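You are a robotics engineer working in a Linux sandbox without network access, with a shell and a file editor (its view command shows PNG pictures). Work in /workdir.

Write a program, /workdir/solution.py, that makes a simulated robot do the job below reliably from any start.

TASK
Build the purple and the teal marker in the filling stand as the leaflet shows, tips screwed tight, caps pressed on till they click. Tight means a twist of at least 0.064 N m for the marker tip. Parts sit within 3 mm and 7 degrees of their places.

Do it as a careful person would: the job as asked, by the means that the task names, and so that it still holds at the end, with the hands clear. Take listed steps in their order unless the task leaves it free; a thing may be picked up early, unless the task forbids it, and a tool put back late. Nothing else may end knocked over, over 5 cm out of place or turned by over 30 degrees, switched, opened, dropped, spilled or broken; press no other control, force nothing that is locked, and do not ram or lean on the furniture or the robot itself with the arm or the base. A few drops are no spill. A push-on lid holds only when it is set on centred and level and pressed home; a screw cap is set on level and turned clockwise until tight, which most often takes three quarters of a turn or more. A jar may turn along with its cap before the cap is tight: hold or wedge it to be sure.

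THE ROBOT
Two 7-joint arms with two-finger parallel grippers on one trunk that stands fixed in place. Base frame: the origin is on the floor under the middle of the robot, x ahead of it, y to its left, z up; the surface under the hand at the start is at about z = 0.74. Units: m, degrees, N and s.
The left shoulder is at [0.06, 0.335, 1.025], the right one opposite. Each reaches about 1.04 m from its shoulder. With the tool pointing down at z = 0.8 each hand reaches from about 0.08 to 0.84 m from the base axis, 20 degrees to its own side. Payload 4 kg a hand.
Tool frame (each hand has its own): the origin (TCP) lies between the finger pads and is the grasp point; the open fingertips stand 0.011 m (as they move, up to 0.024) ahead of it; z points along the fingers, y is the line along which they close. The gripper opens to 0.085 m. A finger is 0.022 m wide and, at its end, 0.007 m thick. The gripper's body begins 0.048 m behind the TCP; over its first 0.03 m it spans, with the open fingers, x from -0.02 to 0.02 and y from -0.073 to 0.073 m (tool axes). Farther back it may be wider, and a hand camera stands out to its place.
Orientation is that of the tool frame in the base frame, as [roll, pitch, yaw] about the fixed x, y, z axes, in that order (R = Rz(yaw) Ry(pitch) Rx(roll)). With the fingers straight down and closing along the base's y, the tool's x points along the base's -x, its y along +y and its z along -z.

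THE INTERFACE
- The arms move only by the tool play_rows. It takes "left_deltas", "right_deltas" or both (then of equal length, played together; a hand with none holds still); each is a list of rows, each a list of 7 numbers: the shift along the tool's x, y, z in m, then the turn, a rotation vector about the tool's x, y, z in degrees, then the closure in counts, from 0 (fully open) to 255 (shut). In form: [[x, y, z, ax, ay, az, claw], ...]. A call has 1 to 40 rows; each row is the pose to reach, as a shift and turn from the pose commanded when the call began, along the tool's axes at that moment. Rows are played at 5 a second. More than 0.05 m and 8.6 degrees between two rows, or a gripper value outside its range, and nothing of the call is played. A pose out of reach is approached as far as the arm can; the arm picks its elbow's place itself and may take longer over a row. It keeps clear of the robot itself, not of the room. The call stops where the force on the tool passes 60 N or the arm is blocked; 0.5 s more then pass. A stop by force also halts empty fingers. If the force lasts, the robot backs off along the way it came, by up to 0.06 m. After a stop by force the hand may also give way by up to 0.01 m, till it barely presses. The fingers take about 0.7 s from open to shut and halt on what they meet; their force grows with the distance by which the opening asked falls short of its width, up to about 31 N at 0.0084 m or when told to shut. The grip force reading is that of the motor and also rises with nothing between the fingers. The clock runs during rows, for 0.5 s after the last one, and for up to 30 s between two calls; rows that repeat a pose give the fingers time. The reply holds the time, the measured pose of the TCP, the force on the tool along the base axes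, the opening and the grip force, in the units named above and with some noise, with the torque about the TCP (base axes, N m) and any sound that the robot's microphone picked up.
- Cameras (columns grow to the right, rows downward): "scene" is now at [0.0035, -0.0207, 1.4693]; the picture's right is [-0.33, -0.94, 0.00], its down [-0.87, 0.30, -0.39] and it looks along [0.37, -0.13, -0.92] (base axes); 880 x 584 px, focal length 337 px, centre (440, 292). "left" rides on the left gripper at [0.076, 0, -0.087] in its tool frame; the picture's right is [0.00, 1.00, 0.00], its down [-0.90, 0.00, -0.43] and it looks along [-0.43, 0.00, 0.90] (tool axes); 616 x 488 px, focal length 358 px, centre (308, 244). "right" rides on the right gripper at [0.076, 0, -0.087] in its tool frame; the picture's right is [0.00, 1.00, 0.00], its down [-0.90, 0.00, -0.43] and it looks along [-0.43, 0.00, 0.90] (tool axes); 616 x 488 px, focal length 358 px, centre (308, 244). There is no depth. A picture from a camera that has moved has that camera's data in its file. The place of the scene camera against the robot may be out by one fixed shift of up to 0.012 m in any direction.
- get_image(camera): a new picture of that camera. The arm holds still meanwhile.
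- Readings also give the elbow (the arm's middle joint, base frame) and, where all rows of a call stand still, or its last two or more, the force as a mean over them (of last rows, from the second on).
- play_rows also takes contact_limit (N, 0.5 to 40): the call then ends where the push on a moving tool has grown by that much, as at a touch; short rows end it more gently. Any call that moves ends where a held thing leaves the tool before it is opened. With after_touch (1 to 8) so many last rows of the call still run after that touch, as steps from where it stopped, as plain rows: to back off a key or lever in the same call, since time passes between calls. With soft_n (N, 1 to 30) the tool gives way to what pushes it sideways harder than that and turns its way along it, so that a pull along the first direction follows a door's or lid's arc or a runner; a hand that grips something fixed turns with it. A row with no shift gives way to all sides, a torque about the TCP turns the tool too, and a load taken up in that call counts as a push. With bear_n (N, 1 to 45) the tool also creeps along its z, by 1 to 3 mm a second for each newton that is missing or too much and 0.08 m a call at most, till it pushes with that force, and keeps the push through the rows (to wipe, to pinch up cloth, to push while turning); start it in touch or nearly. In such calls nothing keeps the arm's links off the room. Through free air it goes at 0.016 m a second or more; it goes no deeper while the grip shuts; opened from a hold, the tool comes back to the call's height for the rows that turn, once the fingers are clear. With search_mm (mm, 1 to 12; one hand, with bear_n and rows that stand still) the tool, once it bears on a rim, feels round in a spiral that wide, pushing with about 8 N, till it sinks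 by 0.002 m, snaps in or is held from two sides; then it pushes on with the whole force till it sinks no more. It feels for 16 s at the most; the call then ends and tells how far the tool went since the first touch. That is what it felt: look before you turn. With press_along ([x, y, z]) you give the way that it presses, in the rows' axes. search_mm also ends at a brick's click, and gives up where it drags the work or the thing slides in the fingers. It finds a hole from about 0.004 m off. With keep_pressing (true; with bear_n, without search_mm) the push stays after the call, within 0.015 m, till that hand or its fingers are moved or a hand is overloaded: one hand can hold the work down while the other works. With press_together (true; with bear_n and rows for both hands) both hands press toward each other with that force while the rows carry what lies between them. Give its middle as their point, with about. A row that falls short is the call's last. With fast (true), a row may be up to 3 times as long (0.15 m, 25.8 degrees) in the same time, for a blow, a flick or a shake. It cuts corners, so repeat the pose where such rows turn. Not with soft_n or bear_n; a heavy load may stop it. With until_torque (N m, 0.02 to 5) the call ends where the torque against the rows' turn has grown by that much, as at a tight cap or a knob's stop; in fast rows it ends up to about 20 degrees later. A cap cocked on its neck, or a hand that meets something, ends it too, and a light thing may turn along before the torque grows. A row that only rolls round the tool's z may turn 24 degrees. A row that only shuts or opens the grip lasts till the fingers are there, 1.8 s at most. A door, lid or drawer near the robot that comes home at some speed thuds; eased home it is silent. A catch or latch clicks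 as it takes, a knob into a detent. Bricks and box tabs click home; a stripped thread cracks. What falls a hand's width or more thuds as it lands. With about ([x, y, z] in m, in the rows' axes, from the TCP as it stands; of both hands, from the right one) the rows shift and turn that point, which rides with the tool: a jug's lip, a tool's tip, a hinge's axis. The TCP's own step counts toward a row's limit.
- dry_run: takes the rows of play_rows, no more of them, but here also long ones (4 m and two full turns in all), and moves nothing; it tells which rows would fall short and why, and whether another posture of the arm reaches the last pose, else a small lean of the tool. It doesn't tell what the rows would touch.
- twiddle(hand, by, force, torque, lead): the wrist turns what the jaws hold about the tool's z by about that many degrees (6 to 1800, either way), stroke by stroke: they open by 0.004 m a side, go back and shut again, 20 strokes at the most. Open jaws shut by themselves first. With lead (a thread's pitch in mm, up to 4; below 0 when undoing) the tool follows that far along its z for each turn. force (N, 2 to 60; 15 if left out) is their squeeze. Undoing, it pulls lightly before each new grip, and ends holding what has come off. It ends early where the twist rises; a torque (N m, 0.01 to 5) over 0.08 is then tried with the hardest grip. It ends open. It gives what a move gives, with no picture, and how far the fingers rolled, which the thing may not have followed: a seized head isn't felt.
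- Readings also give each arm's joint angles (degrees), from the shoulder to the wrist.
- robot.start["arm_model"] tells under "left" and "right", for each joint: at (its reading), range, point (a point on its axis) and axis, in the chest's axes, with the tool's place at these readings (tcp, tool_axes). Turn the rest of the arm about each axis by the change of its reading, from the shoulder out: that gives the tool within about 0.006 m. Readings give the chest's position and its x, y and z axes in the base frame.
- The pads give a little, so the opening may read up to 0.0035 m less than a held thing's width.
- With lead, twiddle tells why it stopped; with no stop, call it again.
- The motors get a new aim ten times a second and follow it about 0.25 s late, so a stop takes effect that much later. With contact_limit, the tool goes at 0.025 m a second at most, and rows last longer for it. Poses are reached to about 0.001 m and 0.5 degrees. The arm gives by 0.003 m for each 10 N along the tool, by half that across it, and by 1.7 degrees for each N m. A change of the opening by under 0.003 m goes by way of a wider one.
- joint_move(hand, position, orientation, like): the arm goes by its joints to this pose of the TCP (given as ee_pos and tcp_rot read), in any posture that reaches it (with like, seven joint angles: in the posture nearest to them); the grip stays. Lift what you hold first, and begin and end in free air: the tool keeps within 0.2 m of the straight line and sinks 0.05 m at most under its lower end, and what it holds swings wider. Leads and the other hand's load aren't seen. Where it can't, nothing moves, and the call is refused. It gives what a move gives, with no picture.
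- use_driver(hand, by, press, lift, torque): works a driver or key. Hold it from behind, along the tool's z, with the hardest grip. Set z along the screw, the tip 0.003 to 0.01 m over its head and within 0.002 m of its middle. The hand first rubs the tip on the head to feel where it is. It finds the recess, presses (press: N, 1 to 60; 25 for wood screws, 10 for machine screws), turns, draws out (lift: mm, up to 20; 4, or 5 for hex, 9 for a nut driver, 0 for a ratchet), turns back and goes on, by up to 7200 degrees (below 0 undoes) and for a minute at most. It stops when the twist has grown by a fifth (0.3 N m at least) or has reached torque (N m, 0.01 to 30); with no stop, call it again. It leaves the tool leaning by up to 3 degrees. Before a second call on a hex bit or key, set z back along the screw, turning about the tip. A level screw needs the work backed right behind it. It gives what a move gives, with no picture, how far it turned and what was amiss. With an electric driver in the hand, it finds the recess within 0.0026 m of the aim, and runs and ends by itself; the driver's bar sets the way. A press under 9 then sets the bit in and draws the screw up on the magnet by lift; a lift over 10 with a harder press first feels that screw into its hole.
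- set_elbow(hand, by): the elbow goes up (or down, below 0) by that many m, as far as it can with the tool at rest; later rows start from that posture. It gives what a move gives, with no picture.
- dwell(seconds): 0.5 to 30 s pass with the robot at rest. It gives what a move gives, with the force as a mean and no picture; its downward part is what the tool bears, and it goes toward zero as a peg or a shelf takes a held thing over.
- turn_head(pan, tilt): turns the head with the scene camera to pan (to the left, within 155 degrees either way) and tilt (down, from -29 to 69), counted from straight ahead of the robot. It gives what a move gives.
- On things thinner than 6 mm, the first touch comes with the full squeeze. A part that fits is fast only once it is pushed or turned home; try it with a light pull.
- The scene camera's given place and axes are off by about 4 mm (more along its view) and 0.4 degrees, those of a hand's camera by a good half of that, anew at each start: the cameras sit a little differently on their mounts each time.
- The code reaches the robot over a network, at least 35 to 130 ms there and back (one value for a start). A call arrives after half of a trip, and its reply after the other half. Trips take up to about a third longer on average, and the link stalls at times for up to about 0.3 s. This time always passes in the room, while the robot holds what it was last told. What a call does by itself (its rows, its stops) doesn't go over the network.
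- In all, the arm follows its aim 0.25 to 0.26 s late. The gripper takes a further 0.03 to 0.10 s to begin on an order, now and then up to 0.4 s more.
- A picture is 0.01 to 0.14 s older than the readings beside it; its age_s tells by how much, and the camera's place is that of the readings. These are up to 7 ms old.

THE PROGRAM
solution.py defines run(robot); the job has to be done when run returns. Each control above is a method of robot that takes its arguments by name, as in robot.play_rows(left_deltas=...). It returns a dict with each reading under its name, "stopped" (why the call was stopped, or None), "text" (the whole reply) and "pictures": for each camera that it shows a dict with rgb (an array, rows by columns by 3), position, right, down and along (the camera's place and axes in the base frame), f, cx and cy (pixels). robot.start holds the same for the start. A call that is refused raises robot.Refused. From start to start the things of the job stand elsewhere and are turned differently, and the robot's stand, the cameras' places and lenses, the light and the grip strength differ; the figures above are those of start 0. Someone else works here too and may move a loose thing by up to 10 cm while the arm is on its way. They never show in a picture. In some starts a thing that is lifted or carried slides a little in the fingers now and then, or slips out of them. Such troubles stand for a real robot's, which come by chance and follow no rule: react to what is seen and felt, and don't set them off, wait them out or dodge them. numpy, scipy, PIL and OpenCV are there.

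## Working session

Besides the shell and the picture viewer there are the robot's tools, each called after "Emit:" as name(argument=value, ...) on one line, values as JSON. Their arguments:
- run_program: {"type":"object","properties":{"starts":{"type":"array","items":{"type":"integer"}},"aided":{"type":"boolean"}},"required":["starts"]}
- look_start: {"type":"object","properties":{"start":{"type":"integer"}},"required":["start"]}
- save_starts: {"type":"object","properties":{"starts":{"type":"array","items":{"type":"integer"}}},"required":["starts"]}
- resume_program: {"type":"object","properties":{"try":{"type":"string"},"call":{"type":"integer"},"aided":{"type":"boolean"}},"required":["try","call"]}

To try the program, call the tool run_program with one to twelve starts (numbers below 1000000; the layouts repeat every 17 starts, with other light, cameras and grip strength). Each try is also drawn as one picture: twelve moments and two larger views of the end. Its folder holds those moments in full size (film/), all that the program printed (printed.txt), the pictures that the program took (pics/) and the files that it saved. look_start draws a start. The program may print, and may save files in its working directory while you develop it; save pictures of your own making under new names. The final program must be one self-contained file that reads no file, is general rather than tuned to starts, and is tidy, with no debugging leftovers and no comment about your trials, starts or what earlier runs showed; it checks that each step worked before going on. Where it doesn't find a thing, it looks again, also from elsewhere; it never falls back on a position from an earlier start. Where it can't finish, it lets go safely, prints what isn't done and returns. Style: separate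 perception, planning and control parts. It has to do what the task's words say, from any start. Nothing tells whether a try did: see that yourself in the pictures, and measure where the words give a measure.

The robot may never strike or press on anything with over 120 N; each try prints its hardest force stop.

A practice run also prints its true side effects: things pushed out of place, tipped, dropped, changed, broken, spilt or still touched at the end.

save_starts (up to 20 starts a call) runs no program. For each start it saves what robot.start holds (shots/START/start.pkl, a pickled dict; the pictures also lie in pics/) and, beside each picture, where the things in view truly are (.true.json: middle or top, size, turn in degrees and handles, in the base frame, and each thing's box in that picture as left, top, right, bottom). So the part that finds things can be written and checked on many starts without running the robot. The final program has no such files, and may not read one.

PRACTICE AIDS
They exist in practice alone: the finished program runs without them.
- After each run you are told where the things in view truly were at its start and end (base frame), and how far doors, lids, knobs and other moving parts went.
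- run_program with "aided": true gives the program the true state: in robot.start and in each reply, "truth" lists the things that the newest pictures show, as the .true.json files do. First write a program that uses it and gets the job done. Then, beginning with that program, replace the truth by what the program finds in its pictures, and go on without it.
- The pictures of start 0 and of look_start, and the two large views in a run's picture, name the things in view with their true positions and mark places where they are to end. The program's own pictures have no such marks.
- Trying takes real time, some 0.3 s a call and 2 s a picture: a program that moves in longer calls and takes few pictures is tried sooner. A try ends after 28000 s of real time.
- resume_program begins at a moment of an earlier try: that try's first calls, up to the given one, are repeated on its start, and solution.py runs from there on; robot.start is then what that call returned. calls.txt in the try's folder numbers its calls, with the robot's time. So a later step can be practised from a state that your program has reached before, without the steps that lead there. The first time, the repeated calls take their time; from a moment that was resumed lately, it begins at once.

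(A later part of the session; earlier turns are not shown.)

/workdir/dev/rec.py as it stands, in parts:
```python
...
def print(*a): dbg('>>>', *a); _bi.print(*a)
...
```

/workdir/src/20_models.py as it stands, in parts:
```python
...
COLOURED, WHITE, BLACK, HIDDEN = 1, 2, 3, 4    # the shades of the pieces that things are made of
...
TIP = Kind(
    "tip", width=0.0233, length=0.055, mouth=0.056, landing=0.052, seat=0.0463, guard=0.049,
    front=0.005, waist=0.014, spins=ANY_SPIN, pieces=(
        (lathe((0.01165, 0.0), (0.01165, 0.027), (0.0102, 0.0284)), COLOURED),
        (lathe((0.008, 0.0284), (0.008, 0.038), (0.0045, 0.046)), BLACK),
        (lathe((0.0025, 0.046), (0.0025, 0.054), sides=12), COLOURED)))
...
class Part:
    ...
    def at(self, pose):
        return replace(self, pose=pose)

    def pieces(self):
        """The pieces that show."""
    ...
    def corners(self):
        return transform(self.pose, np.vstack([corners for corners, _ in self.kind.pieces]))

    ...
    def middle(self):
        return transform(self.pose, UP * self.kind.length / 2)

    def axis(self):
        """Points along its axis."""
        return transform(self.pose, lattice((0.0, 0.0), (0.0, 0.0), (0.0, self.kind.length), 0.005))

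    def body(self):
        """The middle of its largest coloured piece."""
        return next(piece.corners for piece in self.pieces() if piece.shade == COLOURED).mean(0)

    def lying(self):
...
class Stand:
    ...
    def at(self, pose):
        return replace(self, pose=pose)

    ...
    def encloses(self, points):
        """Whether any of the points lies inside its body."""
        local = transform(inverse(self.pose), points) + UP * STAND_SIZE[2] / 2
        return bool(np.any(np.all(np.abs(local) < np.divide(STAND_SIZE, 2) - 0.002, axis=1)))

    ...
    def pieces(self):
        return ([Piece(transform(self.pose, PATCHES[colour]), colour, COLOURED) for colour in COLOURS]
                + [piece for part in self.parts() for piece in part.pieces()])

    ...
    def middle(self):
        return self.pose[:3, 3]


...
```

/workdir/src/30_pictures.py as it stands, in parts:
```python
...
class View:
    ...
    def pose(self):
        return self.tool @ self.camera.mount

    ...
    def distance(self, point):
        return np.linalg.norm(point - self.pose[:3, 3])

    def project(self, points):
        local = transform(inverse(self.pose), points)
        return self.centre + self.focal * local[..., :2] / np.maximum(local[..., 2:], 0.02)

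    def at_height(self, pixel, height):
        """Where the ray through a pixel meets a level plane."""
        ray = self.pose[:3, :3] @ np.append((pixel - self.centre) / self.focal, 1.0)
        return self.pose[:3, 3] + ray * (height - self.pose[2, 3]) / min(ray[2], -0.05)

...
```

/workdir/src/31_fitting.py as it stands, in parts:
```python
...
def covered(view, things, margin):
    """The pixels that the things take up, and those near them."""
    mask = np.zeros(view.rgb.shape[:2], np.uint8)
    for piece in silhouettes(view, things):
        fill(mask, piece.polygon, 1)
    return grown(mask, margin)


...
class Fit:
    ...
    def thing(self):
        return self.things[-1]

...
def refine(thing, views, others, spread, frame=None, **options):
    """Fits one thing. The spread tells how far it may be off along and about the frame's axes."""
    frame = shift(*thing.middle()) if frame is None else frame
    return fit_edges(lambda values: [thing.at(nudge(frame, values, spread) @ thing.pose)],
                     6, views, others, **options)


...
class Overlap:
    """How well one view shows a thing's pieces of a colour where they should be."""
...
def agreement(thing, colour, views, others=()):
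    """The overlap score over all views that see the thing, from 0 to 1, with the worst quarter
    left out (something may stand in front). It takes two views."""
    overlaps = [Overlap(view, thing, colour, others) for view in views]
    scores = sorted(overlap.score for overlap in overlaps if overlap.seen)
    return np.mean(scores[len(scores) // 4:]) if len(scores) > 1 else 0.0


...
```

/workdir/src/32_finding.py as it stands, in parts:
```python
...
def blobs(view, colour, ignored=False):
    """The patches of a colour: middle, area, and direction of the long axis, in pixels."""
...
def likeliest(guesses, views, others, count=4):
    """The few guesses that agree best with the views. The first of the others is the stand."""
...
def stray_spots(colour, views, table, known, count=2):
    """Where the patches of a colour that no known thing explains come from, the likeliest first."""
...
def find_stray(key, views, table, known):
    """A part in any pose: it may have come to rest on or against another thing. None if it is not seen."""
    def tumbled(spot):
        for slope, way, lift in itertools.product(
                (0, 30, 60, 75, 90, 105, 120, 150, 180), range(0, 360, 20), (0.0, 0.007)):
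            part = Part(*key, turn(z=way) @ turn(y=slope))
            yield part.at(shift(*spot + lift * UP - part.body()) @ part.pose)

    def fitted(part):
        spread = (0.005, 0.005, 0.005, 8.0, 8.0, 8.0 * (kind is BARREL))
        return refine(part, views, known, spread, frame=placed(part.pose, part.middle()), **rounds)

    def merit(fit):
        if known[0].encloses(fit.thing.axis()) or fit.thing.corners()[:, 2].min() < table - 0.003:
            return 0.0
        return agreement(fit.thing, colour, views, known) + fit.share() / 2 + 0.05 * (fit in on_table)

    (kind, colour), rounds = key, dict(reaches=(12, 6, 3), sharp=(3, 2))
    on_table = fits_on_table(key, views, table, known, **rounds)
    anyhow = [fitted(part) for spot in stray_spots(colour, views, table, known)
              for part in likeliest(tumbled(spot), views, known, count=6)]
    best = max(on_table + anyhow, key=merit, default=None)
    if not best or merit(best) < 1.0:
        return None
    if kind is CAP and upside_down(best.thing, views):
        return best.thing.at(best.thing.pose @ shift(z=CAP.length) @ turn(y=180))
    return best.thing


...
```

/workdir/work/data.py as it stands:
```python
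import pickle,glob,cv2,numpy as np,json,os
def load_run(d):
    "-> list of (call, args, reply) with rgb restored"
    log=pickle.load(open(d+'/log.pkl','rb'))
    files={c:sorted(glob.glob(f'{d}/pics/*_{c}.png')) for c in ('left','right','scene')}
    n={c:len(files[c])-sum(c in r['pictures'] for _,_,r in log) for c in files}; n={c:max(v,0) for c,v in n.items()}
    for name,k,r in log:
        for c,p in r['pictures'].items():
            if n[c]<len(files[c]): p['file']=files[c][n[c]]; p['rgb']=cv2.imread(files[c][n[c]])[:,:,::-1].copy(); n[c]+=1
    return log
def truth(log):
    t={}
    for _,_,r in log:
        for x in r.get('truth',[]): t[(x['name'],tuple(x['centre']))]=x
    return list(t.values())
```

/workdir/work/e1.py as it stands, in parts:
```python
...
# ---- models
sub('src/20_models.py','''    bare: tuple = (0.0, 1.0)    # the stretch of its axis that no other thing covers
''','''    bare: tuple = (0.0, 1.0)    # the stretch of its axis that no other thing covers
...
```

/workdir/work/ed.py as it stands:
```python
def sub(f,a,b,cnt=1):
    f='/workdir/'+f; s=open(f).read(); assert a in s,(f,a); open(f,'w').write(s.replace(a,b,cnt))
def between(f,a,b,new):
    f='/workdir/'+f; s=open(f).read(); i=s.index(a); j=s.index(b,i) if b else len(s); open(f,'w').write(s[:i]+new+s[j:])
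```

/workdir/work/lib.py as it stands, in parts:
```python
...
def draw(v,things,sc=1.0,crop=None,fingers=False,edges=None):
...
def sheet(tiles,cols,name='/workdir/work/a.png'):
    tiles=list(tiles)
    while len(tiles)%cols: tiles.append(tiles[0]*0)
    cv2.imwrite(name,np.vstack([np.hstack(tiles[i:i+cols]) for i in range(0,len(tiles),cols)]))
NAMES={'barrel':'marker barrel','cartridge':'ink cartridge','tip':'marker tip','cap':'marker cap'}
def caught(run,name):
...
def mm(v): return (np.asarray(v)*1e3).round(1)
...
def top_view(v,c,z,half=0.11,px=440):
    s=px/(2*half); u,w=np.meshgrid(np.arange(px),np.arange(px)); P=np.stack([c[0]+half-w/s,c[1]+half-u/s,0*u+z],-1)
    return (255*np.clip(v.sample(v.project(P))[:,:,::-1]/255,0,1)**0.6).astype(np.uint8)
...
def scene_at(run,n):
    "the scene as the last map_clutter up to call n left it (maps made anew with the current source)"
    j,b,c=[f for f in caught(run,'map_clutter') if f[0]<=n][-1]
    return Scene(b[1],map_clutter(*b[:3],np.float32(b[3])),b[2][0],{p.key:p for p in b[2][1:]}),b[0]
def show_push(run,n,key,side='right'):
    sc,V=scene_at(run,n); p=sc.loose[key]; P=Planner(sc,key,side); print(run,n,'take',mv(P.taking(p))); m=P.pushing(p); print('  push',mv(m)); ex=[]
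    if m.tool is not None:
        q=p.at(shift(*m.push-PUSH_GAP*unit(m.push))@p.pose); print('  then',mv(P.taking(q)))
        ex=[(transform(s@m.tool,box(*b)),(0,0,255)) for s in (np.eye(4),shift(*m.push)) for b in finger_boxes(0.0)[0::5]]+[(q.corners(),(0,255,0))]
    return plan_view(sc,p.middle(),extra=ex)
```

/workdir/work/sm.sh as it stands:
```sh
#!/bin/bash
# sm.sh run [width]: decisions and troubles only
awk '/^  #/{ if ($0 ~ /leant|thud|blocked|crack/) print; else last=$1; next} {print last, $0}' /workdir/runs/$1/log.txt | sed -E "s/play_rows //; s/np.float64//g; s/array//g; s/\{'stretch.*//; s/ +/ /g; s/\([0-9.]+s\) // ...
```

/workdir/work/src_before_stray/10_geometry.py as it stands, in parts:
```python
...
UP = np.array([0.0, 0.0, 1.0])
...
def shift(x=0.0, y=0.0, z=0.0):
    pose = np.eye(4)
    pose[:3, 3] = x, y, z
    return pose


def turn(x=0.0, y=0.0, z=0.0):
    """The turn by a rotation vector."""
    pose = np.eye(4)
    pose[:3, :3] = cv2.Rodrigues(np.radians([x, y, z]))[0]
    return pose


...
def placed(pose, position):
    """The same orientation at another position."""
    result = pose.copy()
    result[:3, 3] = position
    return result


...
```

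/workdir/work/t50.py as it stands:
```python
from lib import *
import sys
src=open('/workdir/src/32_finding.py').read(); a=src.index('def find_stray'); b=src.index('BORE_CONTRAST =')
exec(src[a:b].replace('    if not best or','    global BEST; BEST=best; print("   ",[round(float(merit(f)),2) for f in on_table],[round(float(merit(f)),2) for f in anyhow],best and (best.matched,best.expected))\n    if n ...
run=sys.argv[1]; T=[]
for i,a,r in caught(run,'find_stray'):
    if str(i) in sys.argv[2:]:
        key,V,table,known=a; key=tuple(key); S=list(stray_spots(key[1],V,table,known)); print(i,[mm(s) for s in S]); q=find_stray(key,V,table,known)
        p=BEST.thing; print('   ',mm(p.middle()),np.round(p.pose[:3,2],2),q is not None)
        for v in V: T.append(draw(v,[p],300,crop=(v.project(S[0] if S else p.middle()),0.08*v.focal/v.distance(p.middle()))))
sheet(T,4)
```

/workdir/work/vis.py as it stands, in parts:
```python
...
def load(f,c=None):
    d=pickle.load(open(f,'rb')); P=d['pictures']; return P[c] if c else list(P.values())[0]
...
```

View /workdir/work/a.png

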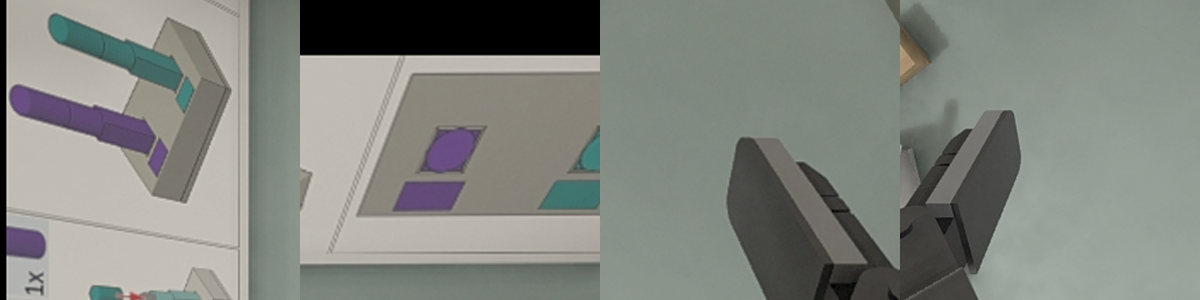

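```bash
cd /workdir/work; python - <<'E'
from lib import *
i,a,r=[f for f in caught('025_start9','find_parts') if f[0]==620][0]
V=a[1]; st=a[2]; table=st.pose[2,3]-0.038; known=[st,*r]
c=np.array([0.445,0.063,0.790]); T=[]
print([mm(s) for s in stray_spots('purple',V,table,known,4)])
for v in V:
    print([(m.round(),ar,mm(v.at_height(m,table+0.02))) for m,ar,_ in blobs(v,'purple',ignored=covered(v,known,3))])
    T.append(draw(v,known,400,crop=(v.project(c),0.08*v.focal/v.distance(c))))
sheet(T,3)
E
```

```text
[array([489.2, 183.5, 805.6]), array([500.7, 200.2, 749.6]), array([511. , 315.2, 745.6]), array([523. , 287.1, 789.6])]
[(array([332., 199.]), np.int32(1524), array([ 429.6, -145.5,  759.6])), (array([315., 257.]), np.int32(3108), array([448. , -83.6, 759.6]))]
[(array([322., 256.]), np.int32(4172), array([565.3, 154.7, 759.6]))]
[(array([42., 57.]), np.int32(2061), array([814.9, 346.6, 759.6])), (array([595., 142.]), np.int32(965), array([ 724.1, -241.5,  759.6])), (array([599., 181.]), np.int32(1443), array([ 683.4, -246.1,  759.6])), (array([312., 190.]), np.int32(329), array([673.8,  58.3, 759.6])), (array([ 99., 337.]), np.int32(110), array([516.6, 286.3, 759.6])), (array([ 81., 338.]), np.int32(247), array([514.8, 306.2, 759.6]))]
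[(array([314., 238.]), np.int32(1031), array([ 621.9, -245.6,  759.6]))]
[(array([310., 270.]), np.int32(1782), array([ 444. , -207.3,  759.6]))]
[(array([199., 168.]), np.int32(337), array([498.7, 197.2, 759.6])), (array([186., 159.]), np.int32(44), array([508.9, 211.8, 759.6])), (array([ 77., 187.]), np.int32(740), array([477.9, 327.7, 759.6])), (array([288., 390.]), np.int32(927), array([260.9, 101.9, 759.6])), (array([366., 417.]), np.int32(494), array([232.6,  17.9, 759.6]))]
```

View /workdir/work/a.png

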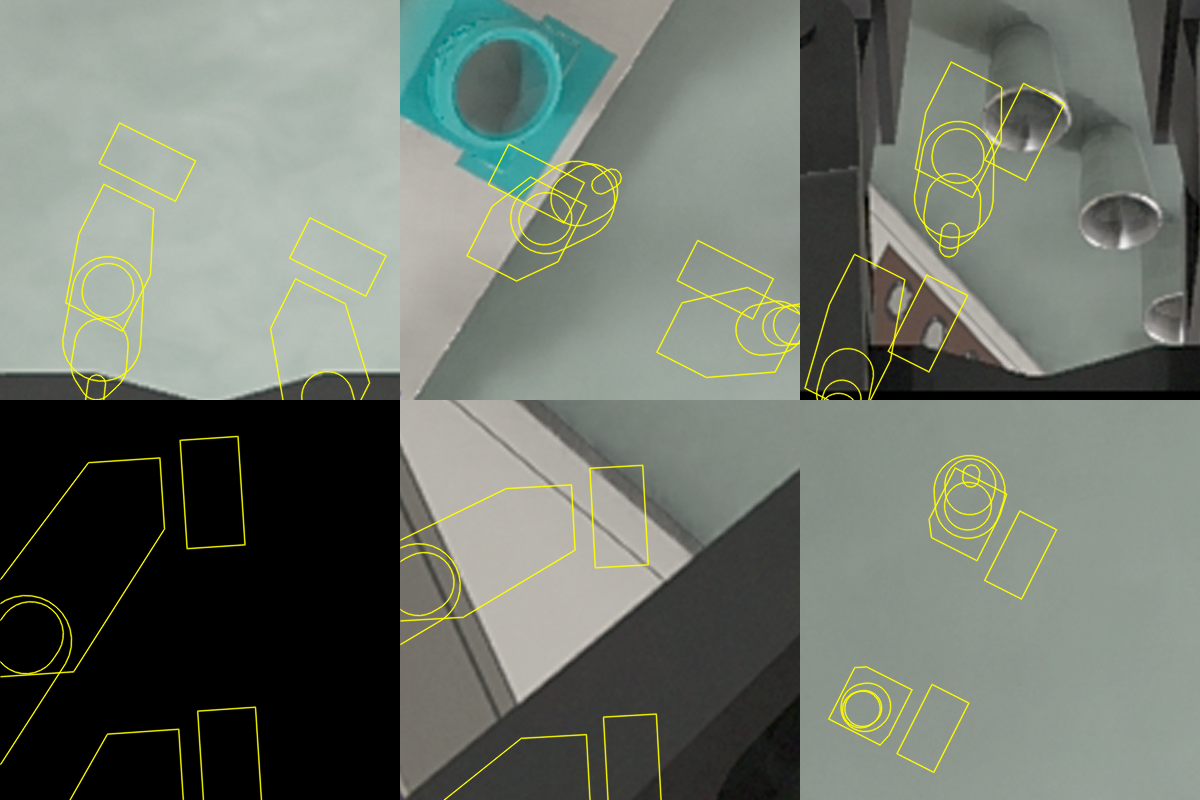

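```bash
cd /workdir/work; cat data.py; ls ../runs/025_start9/pics | wc -l; ls ../runs/025_start9/pics | head -4; ls ../runs/025_start9/pics | sort -n | tail -3; python - <<'E'
import pickle
log=pickle.load(open('/workdir/runs/025_start9/log.pkl','rb')); print(len(log),sum(len(r.get('pictures',{})) for n,k,r in log))
E
df -h /workdir | tail -1
```

```text
import pickle,glob,cv2,numpy as np,json,os
def load_run(d):
    "-> list of (call, args, reply) with rgb restored"
    log=pickle.load(open(d+'/log.pkl','rb'))
    files={c:sorted(glob.glob(f'{d}/pics/*_{c}.png')) for c in ('left','right','scene')}
    n={c:len(files[c])-sum(c in r['pictures'] for _,_,r in log) for c in files}; n={c:max(v,0) for c,v in n.items()}
    for name,k,r in log:
        for c,p in r['pictures'].items():
            if n[c]<len(files[c]): p['file']=files[c][n[c]]; p['rgb']=cv2.imread(files[c][n[c]])[:,:,::-1].copy(); n[c]+=1
    return log
def truth(log):
    t={}
    for _,_,r in log:
        for x in r.get('truth',[]): t[(x['name'],tuple(x['centre']))]=x
    return list(t.values())
638
000_left.json
000_left.png
000_right.json
000_right.png
1328_left.png
1331_left.json
1331_left.png
1265 319
/dev/vda        252G  4.3G   77G   6% /
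```

```bash
cd /workdir/work; sed -i "s|sorted(glob.glob(f'{d}/pics/\*_{c}.png'))|sorted(glob.glob(f'{d}/pics/*_{c}.png'),key=lambda f:int(os.path.basename(f).split('_')[0]))|" data.py; python - <<'E'
from lib import *
i,a,r=[f for f in caught('025_start9','find_parts') if f[0]==620][0]
V=a[1]; st=a[2]; table=st.pose[2,3]-0.038; known=[st,*r]
c=np.array([0.445,0.063,0.790]); T=[]
print([mm(s) for s in stray_spots('purple',V,table,known,4)])
for v in V:
    T.append(draw(v,known,300,crop=(v.project(c),0.08*v.focal/v.distance(c))))
sheet(T,3,'/workdir/work/b.png')
E
python t50.py 025_start9 635 652
```

```text
[array([446.5,  45.3, 793.6]), array([432.4,  27.8, 745.6]), array([423. ,  77.2, 749.6]), array([452.1,  88.9, 821.6])]
635 [array([445. ,  46.1, 789.6]), array([456.9,  91.7, 769.6])]
    [0.0, 0.0, 0.32, 0.26] [0.95, 0.93, 0.96, 0.67, 0.77, 0.82, 0.25, 0.0, 0.33, 0.19, 0.13, 0.13] (array([22, 52,  7, 29]), array([77, 89, 44, 55]))
    [450.9  44.5 777.8] [ 0.1  -0.31 -0.95] False
652 [array([444.4,  46.7, 789.6]), array([458.6,  93.2, 769.6])]
    [0.33, 0.32, 0.18, 0.2] [0.93, 0.93, 0.93, 0.79, 0.92, 0.92, 0.26, 0.27, 0.26, 0.15, 0.21, 0.0] (array([16, 37, 15, 30]), array([77, 85, 66, 57]))
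    [450.7  44.3 778.1] [ 0.08 -0.3  -0.95] False
```

View /workdir/work/a.png

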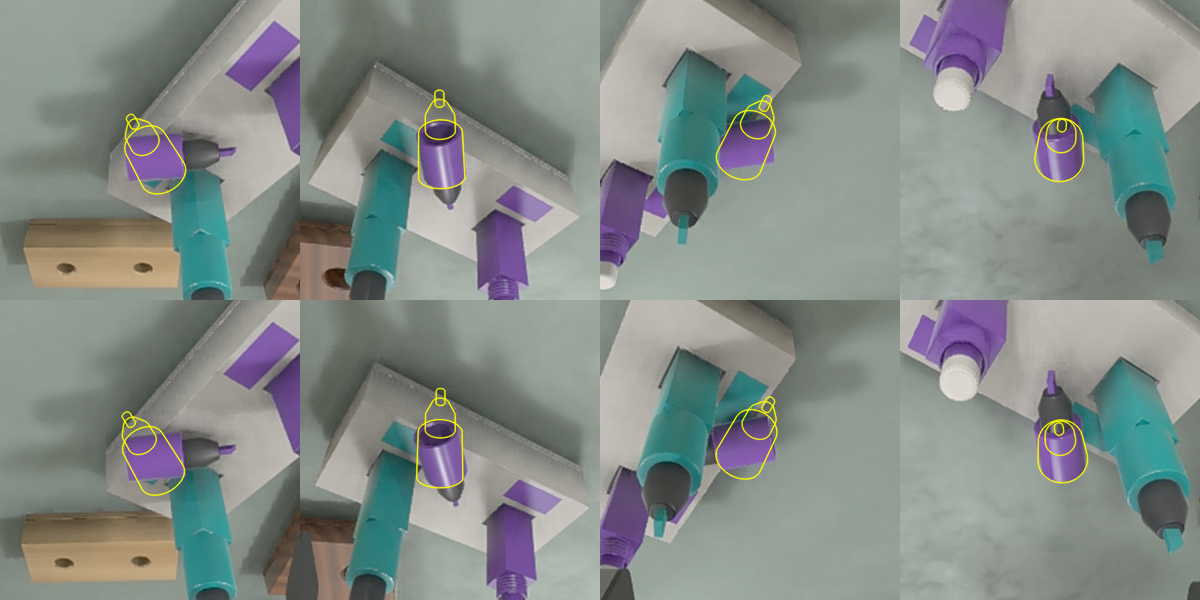

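```bash
cd /workdir/work; python - <<'E'
from lib import *
i,a,r=[f for f in caught('025_start9','find_stray') if f[0]==635][0]
key,V,table,known=a; key=tuple(key)
spot=next(stray_spots('purple',V,table,known))
L=[]
for slope, way, lift in itertools.product((0, 30, 60, 75, 90, 105, 120, 150, 180), range(0, 360, 20), (0.0, 0.007)):
    part = Part(*key, turn(z=way) @ turn(y=slope)); part=part.at(shift(*spot + lift * UP - part.body()) @ part.pose)
    L.append((agreement(part,'purple',V,known),slope,way,lift,known[0].encloses(part.axis()),part))
L.sort(key=lambda x:-x[0])
for l in L[:25]: print(round(l[0],2),l[1:5],[round(Overlap(v,l[5],'purple',known).score,2) for v in V])
p=[l for l in L if l[1:4]==(90,100,0.0)][0]; print(p[:5],[(round(o.score,2),round(o.filled,2),o.seen) for o in [Overlap(v,p[5],'purple',known) for v in V]])
p=p[5]
f=refine(p,V,known,(0.005,0.005,0.005,8.,8.,0.),frame=placed(p.pose,p.middle()),reaches=(12,6,3),sharp=(3,2)); print(mm(f.thing.middle()),f.thing.pose[:3,2],f.matched,f.expected,agreement(f.thing,'purple',V,known))
sheet([draw(v,[q],300,crop=(v.project(spot),0.06*v.focal/v.distance(spot))) for q in (p,f.thing) for v in V],4)
E
```

```text
0.68 (150, 240, 0.0, False) [np.float64(0.58), np.float64(0.65), np.float64(0.7), np.float64(0.71)]
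0.67 (150, 260, 0.0, False) [np.float64(0.59), np.float64(0.65), np.float64(0.64), np.float64(0.73)]
0.67 (150, 220, 0.0, False) [np.float64(0.57), np.float64(0.64), np.float64(0.73), np.float64(0.63)]
0.64 (120, 200, 0.0, False) [np.float64(0.6), np.float64(0.57), np.float64(0.76), np.float64(0.5)]
0.64 (120, 220, 0.0, False) [np.float64(0.59), np.float64(0.61), np.float64(0.73), np.float64(0.51)]
0.64 (150, 340, 0.0, False) [np.float64(0.79), np.float64(0.57), np.float64(0.56), np.float64(0.48)]
0.64 (180, 60, 0.0, False) [np.float64(0.64), np.float64(0.68), np.float64(0.59), np.float64(0.55)]
0.64 (180, 240, 0.0, False) [np.float64(0.64), np.float64(0.68), np.float64(0.59), np.float64(0.55)]
0.64 (180, 160, 0.0, False) [np.float64(0.64), np.float64(0.68), np.float64(0.59), np.float64(0.55)]
0.64 (180, 340, 0.0, False) [np.float64(0.64), np.float64(0.68), np.float64(0.59), np.float64(0.55)]
0.64 (180, 20, 0.0, False) [np.float64(0.64), np.float64(0.68), np.float64(0.59), np.float64(0.55)]
0.64 (180, 200, 0.0, False) [np.float64(0.64), np.float64(0.68), np.float64(0.59), np.float64(0.55)]
0.64 (180, 100, 0.0, False) [np.float64(0.64), np.float64(0.68), np.float64(0.59), np.float64(0.55)]
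0.64 (180, 280, 0.0, False) [np.float64(0.64), np.float64(0.68), np.float64(0.59), np.float64(0.55)]
0.64 (180, 120, 0.0, False) [np.float64(0.64), np.float64(0.68), np.float64(0.59), np.float64(0.55)]
0.64 (180, 300, 0.0, False) [np.float64(0.64), np.float64(0.68), np.float64(0.59), np.float64(0.55)]
0.64 (180, 80, 0.0, False) [np.float64(0.64), np.float64(0.68), np.float64(0.59), np.float64(0.55)]
0.64 (180, 260, 0.0, False) [np.float64(0.64), np.float64(0.68), np.float64(0.59), np.float64(0.55)]
0.64 (150, 320, 0.0, False) [np.float64(0.75), np.float64(0.6), np.float64(0.56), np.float64(0.5)]
0.64 (180, 140, 0.0, False) [np.float64(0.64), np.float64(0.68), np.float64(0.59), np.float64(0.55)]
0.64 (180, 320, 0.0, False) [np.float64(0.64), np.float64(0.68), np.float64(0.59), np.float64(0.55)]
0.64 (180, 40, 0.0, False) [np.float64(0.64), np.float64(0.68), np.float64(0.59), np.float64(0.55)]
0.64 (180, 220, 0.0, False) [np.float64(0.64), np.float64(0.68), np.float64(0.59), np.float64(0.55)]
0.64 (180, 0, 0.0, False) [np.float64(0.64), np.float64(0.68), np.float64(0.59), np.float64(0.55)]
0.64 (180, 180, 0.0, False) [np.float64(0.64), np.float64(0.68), np.float64(0.59), np.float64(0.55)]
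(np.float64(0.5377777183854487), 90, 100, 0.0, False) [(np.float64(0.58), np.float64(0.6), np.True_), (np.float64(0.5), np.float64(0.54), np.True_), (np.float64(0.52), np.float64(0.55), np.True_), (np.float64(0.52), np.float64(0.56), np.True_)]
[445.5  62.7 790.1] [-0.274  0.961  0.02 ] [86 65 34 81] [ 98  83  35 104] 0.9057483117116295
```

View /workdir/work/a.png

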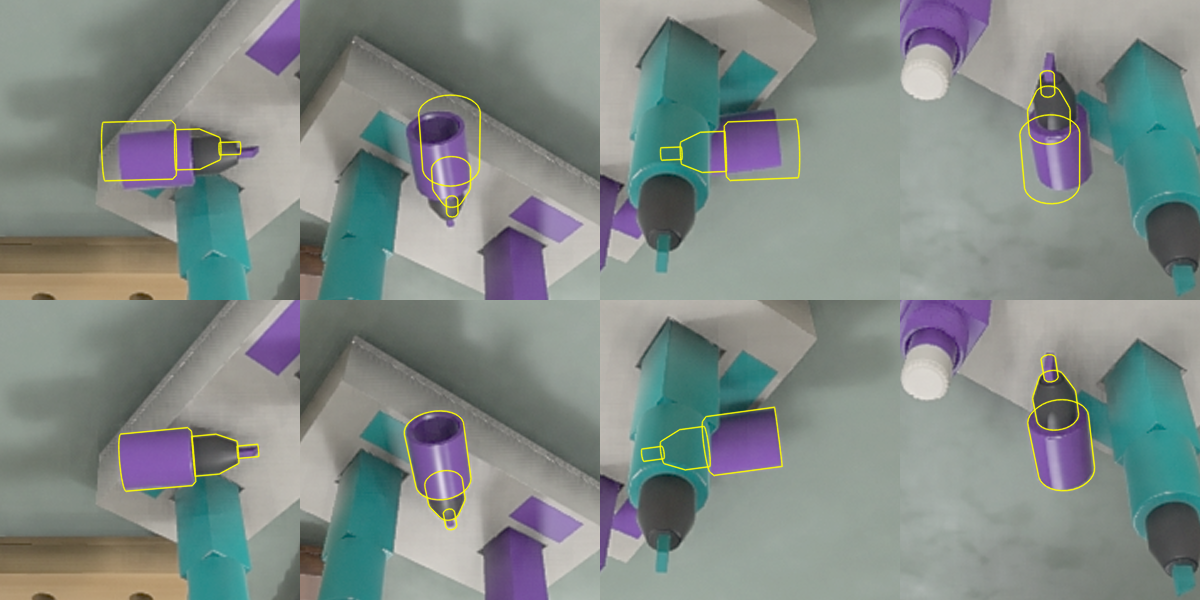

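```bash
cd /workdir/work; cp -r ../src src_before_body; python - <<'E'
from ed import *
sub('src/20_models.py','''        return next(piece.corners for piece in self.pieces() if piece.shade == COLOURED).mean(0)
''','''        corners = next(piece.corners for piece in self.pieces() if piece.shade == COLOURED)
        return (corners.min(0) + corners.max(0)) / 2
''')
sub('src/32_finding.py','''    def tumbled(spot):
        for slope, way, lift in itertools.product(
                (0, 30, 60, 75, 90, 105, 120, 150, 180), range(0, 360, 20), (0.0, 0.007)):
''','''    def tumbled(spot, slope):
        for way, lift in itertools.product(range(0, 360, 20), (0.0, 0.007)):
''')
sub('src/32_finding.py','''              for part in likeliest(tumbled(spot), views, known, count=6)]
''','''              for slope in (0, 30, 60, 75, 90, 105, 120, 150, 180)
              for part in likeliest(tumbled(spot, slope), views, known, count=1 + (slope == 90))]
''')
E
cat > t51.py <<'E'
from lib import *
import sys,time
# find_stray: old result against new, and truth
for run in sys.argv[1:]:
    log=pickle.load(open(f'/workdir/runs/{run}/log.pkl','rb')); n=0
    for i,a,r in caught(run,'find_stray'):
        key,V,table,known=a; key=tuple(key)
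        if r is None:
            n+=1
            if n>3: continue
        t=time.time(); q=find_stray(key,V,table,known); t=time.time()-t
        T=[x for j in range(i-16,i+1) for x in log[j][2].get('truth',[]) or [] if x['name']==NAMES[key[0].name]]
        def err(p): return None if p is None else (round(min([np.linalg.norm(np.array(x['centre'])-p.middle()) for x in T] or [9])*1e3,1),int(np.degrees(np.arccos(np.clip(p.pose[2,2],-1,1)))))
        print(run,i,key[1],key[0].name,'old',err(r),'new',err(q),'axis dot',None if r is None or q is None else round(r.pose[:3,2]@q.pose[:3,2],2),'%.0fs'%t,flush=True)
E
(python t51.py 025_start9 025_start3 025_start8 > o1.txt 2>&1 & python t51.py 025_start10 025_start11 025_start12 026_start1007 > o2.txt 2>&1; wait); sed 's/np.float64//g' o1.txt o2.txt
```

```text
025_start9 285 purple cartridge old ((0.4), 90) new ((0.4), 90) axis dot 1.0 4s
025_start9 388 teal cartridge old ((0.4), 90) new ((0.4), 90) axis dot 1.0 6s
025_start9 438 teal cartridge old ((0.6), 90) new ((0.6), 90) axis dot 1.0 5s
025_start9 519 teal tip old ((0.5), 90) new ((0.5), 90) axis dot 1.0 6s
025_start9 635 purple tip old None new ((0.5), 88) axis dot None 3s
025_start9 652 purple tip old None new ((0.7), 88) axis dot None 3s
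025_start9 687 purple tip old None new ((0.6), 88) axis dot None 3s
025_start9 1189 teal cap old ((0.8), 0) new ((0.8), 0) axis dot 1.0 2s
025_start9 1227 teal cap old ((0.8), 0) new ((0.8), 0) axis dot 1.0 3s
025_start3 328 teal cartridge old ((0.6), 89) new ((0.7), 89) axis dot 1.0 5s
025_start3 603 purple cap old ((0.9), 179) new ((0.9), 179) axis dot 1.0 4s
025_start3 647 purple cap old ((0.7), 179) new ((0.7), 179) axis dot 1.0 4s
025_start3 760 teal cap old ((2.0), 90) new ((2.0), 90) axis dot 1.0 4s
025_start8 332 purple cartridge old ((0.6), 0) new ((0.6), 179) axis dot -1.0 6s
025_start8 412 teal tip old None new ((0.7), 0) axis dot None 6s
025_start8 428 teal tip old ((0.8), 0) new ((0.8), 0) axis dot 1.0 5s
025_start8 522 purple tip old None new ((0.6), 90) axis dot None 3s
025_start8 538 purple tip old ((0.3), 90) new ((0.3), 90) axis dot 1.0 5s
025_start8 583 purple tip old ((0.8), 90) new ((0.8), 90) axis dot 1.0 6s
025_start8 706 teal cap old ((0.9), 179) new ((0.9), 179) axis dot 1.0 4s
025_start8 753 teal cap old ((1.2), 180) new ((1.2), 180) axis dot 1.0 4s
025_start10 258 purple cartridge old ((0.7), 0) new ((0.7), 0) axis dot 1.0 6s
025_start10 331 teal cartridge old ((0.7), 179) new ((0.7), 0) axis dot -1.0 6s
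025_start10 385 teal cartridge old ((1.0), 89) new ((0.9), 89) axis dot 1.0 6s
025_start10 572 teal tip old ((1.2), 0) new ((1.2), 0) axis dot 1.0 2s
025_start10 665 purple cap old ((0.6), 90) new ((0.6), 90) axis dot 1.0 4s
025_start10 754 teal cap old ((0.4), 0) new ((0.4), 0) axis dot 1.0 4s
025_start11 492 teal cartridge old ((0.7), 89) new ((0.7), 89) axis dot 1.0 6s
025_start11 653 purple tip old ((1.0), 90) new ((1.0), 90) axis dot 1.0 5s
025_start11 702 purple tip old ((1.1), 90) new ((1.1), 90) axis dot 1.0 5s
025_start11 859 teal cap old ((1.6), 90) new ((1.6), 90) axis dot 1.0 4s
025_start12 246 purple cartridge old ((0.6), 0) new ((0.6), 0) axis dot 1.0 4s
025_start12 324 teal cartridge old ((1.0), 0) new ((0.9), 0) axis dot 1.0 6s
025_start12 408 purple tip old ((0.6), 90) new ((0.7), 90) axis dot 1.0 5s
025_start12 506 teal tip old ((1.1), 90) new ((1.1), 90) axis dot 1.0 6s
025_start12 554 teal tip old ((1.1), 90) new ((1.0), 90) axis dot 1.0 6s
025_start12 625 teal tip old ((0.5), 90) new ((0.5), 90) axis dot 1.0 6s
025_start12 671 teal tip old ((0.8), 90) new ((0.8), 90) axis dot 1.0 6s
025_start12 721 teal tip old ((0.6), 90) new ((0.5), 90) axis dot 1.0 6s
025_start12 768 teal tip old ((0.6), 90) new ((0.6), 90) axis dot 1.0 6s
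025_start12 801 teal tip old ((0.7), 90) new ((0.7), 90) axis dot 1.0 6s
025_start12 833 teal tip old ((0.7), 90) new ((0.7), 90) axis dot 1.0 6s
025_start12 867 teal tip old ((0.7), 90) new ((0.7), 90) axis dot 1.0 6s
025_start12 900 teal tip old ((0.6), 90) new ((0.6), 90) axis dot 1.0 5s
026_start1007 242 purple tip old (9000.0, 90) new (9000.0, 90) axis dot 1.0 6s
026_start1007 351 teal tip old (9000.0, 90) new (9000.0, 90) axis dot 1.0 5s
026_start1007 397 teal tip old (9000.0, 90) new (9000.0, 90) axis dot 1.0 5s
```

```bash
cd /workdir/work; cat t47.py; (python t47.py 026_start1003 026_start1004 026_start1005 > o1.txt 2>&1 & python t47.py 026_start1006 026_start1007 026_start1008 > o2.txt 2>&1; wait); cat o1.txt o2.txt | cut -c1-250; ./sm.sh 025_start12 | sed -n '/DROP teal tip/,$p' | head -40
```

```text
from lib import *
import os,time,sys
# ordinary surveys: anything doubtful or missing?
for run in sys.argv[1:]:
    i,a,r=caught(run,'find_parts')[0]
    st=next(x for y in a[2:] for x in (y if isinstance(y,list) else [y]) if isinstance(x,Stand))
    t=time.time(); F=find_parts([(k,c) for k in BUILD_ORDER for c in COLOURS],a[1],st)
    print(run,len(F),'%.1fs'%(time.time()-t),[str(p) for p in F.values() if p.doubtful],'moved',max(mm(np.linalg.norm(p.middle()-F[p.key].middle())) for p in r if p.key in F),flush=True)
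026_start1003 8 3.6s [] moved 0.1
026_start1004 8 3.7s [] moved 0.1
026_start1005 8 3.6s [] moved 0.1
026_start1006 8 3.6s [] moved 0.0
026_start1007 8 3.7s [] moved 0.1
026_start1008 8 4.0s [] moved 0.1
#469 -- DROP teal tip [711.2 83.2 901. ]
#471 >>> teal tip: it slipped out of the fingers
#473 == survey teal tip
#493 * find_stand [504.6 86.7 777.8] -5.1
#493 * find_parts teal cap [672 -176 756] | purple cap [707 36 756] | teal tip [685 18 751] lying -86?
#493 == search teal tip
#506 * find_stray teal tip [684.9 17.4 751.4] heading -86 TRUE-EST [-0.9 -0.4 0.6] tilt 90/90
#506 == push cost 42.5 right teal tip tool [694.4 -32.9 766.8] yaw -176 tilt 24 lean 0 spin None lying True PUSH [-1.8 27.9 0. ] 
#511 * track_resting [684.3 17.2 751.4] moved [-0.6 -0.2 0. ] 2.9 TRUE-EST [-0.3 -0.2 0.6] tilt 90/90
#513 * track_resting [684. 17.5 751.4] moved [-0.3 0.4 0. ] 0.4 TRUE-EST [0. -0.5 0.6] tilt 90/90
#516 * track_resting [683.7 17.8 751.4] moved [-0.3 0.3 0. ] 0.3 TRUE-EST [0.3 -0.8 0.6] tilt 90/90
#521 == survey teal tip
#540 * find_stand [504.5 86.7 777.8] -5.1
#540 * find_parts teal cap [672 -176 756] | purple cap [706 35 756] | teal tip [683 41 751] lying -91?
#540 == search teal tip
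#554 * find_stray teal tip [683.9 40.2 751.4] heading -92 TRUE-EST [-0.9 -0.2 0.6] tilt 90/90
#554 == push cost 43.0 left teal tip tool [684.9 87.8 766. ] yaw 83 tilt 0 lean 90 spin None lying True PUSH [-3.2 -27.8 0. ] 
#576 * calibrate True [504.7 86.5 777.8] [76.7 -1.3 -88.8] 0.28
#582 * track_resting [683.5 40.3 751.4] moved [-0.4 0.1 0. ] 0.4 TRUE-EST [-0.5 -0.3 0.6] tilt 90/90
#584 * track_resting [683.6 40.6 751.4] moved [0.1 0.3 0. ] 0.1 TRUE-EST [-0.6 -0.6 0.6] tilt 90/90
#586 * track_resting [683.6 40.5 751.4] moved [-0.1 -0.1 0. ] 0.3 TRUE-EST [-0.6 -0.5 0.6] tilt 90/90
#590 == survey teal tip
#612 * find_stand [504.3 86.8 777.8] -4.9
#612 * find_parts teal cap [672 -175 756] | purple cap [707 36 756] | teal tip [681 23 751] lying -97?
#612 == search teal tip
#625 * find_stray teal tip [680.9 21.9 751.4] heading -96 TRUE-EST [0.1 0.1 -0.4] tilt 90/90
#625 == push cost 47.5 left teal tip tool [680.7 74.7 766.8] yaw 179 tilt 24 lean -168 spin None lying True PUSH [-0.3 -28. 0. ] 
#628 * track_resting [680.4 21.9 751.4] moved [-0.5 -0.1 0. ] 0.4 TRUE-EST [0.6 0.1 -0.4] tilt 90/90
#630 * track_resting [680.4 21.8 751.4] moved [-0. -0. 0.] 0.7 TRUE-EST [0.6 0.2 -0.4] tilt 90/90
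#633 * track_resting [680.5 21.8 751.4] moved [0.1 -0. 0. ] 0.2 TRUE-EST [0.5 0.2 -0.4] tilt 90/90
#637 == survey teal tip
#658 * find_stand [504.2 86.7 777.8] -4.8
#658 * find_parts teal cap [672 -175 756] | purple cap [706 36 756] | teal tip [680 5 751] lying -90?
#658 == search teal tip
#671 * find_stray teal tip [680.6 4.5 751.4] heading -90 TRUE-EST [0.4 0.5 -0.4] tilt 90/90
#671 == push cost 46.1 right teal tip tool [689.1 -47.3 766.8] yaw 175 tilt 24 lean 12 spin None lying True PUSH [2.3 27.9 0. ] 
#678 * track_resting [680.7 4.1 751.4] moved [0.1 -0.4 0. ] 0.0 TRUE-EST [0.3 0.9 -0.4] tilt 90/90
#680 * track_resting [680.9 5.1 751.4] moved [0.3 1. 0. ] 0.6 TRUE-EST [0.1 -0.1 -0.4] tilt 90/90
#683 * track_resting [680.7 5.1 751.4] moved [-0.3 -0. 0. ] 0.4 TRUE-EST [0.3 -0.1 -0.4] tilt 90/90
#690 == survey teal tip
```

```bash
cd /workdir/work; python - <<'E'
from lib import *
T=[]
for n in (506,554):
    T.append(show_push('025_start12',n,(TIP,'teal')))
    sc,V=scene_at('025_start12',n); p=sc.loose[(TIP,'teal')]
    T.append(top_view(V[2],p.middle(),sc.table+0.012))
sheet(T,2)
E
```

```text
025_start12 506 take none
  push cost 42.5 right tool [694.4 -32.9 766.8] yaw -176 tilt 24 play 16 push [-1.8 27.9  0. ]
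  then none
025_start12 554 take none
  push cost 43.0 left tool [684.9  87.8 766. ] yaw 83 tilt 0 play 16 push [ -3.2 -27.8   0. ]
  then none
```

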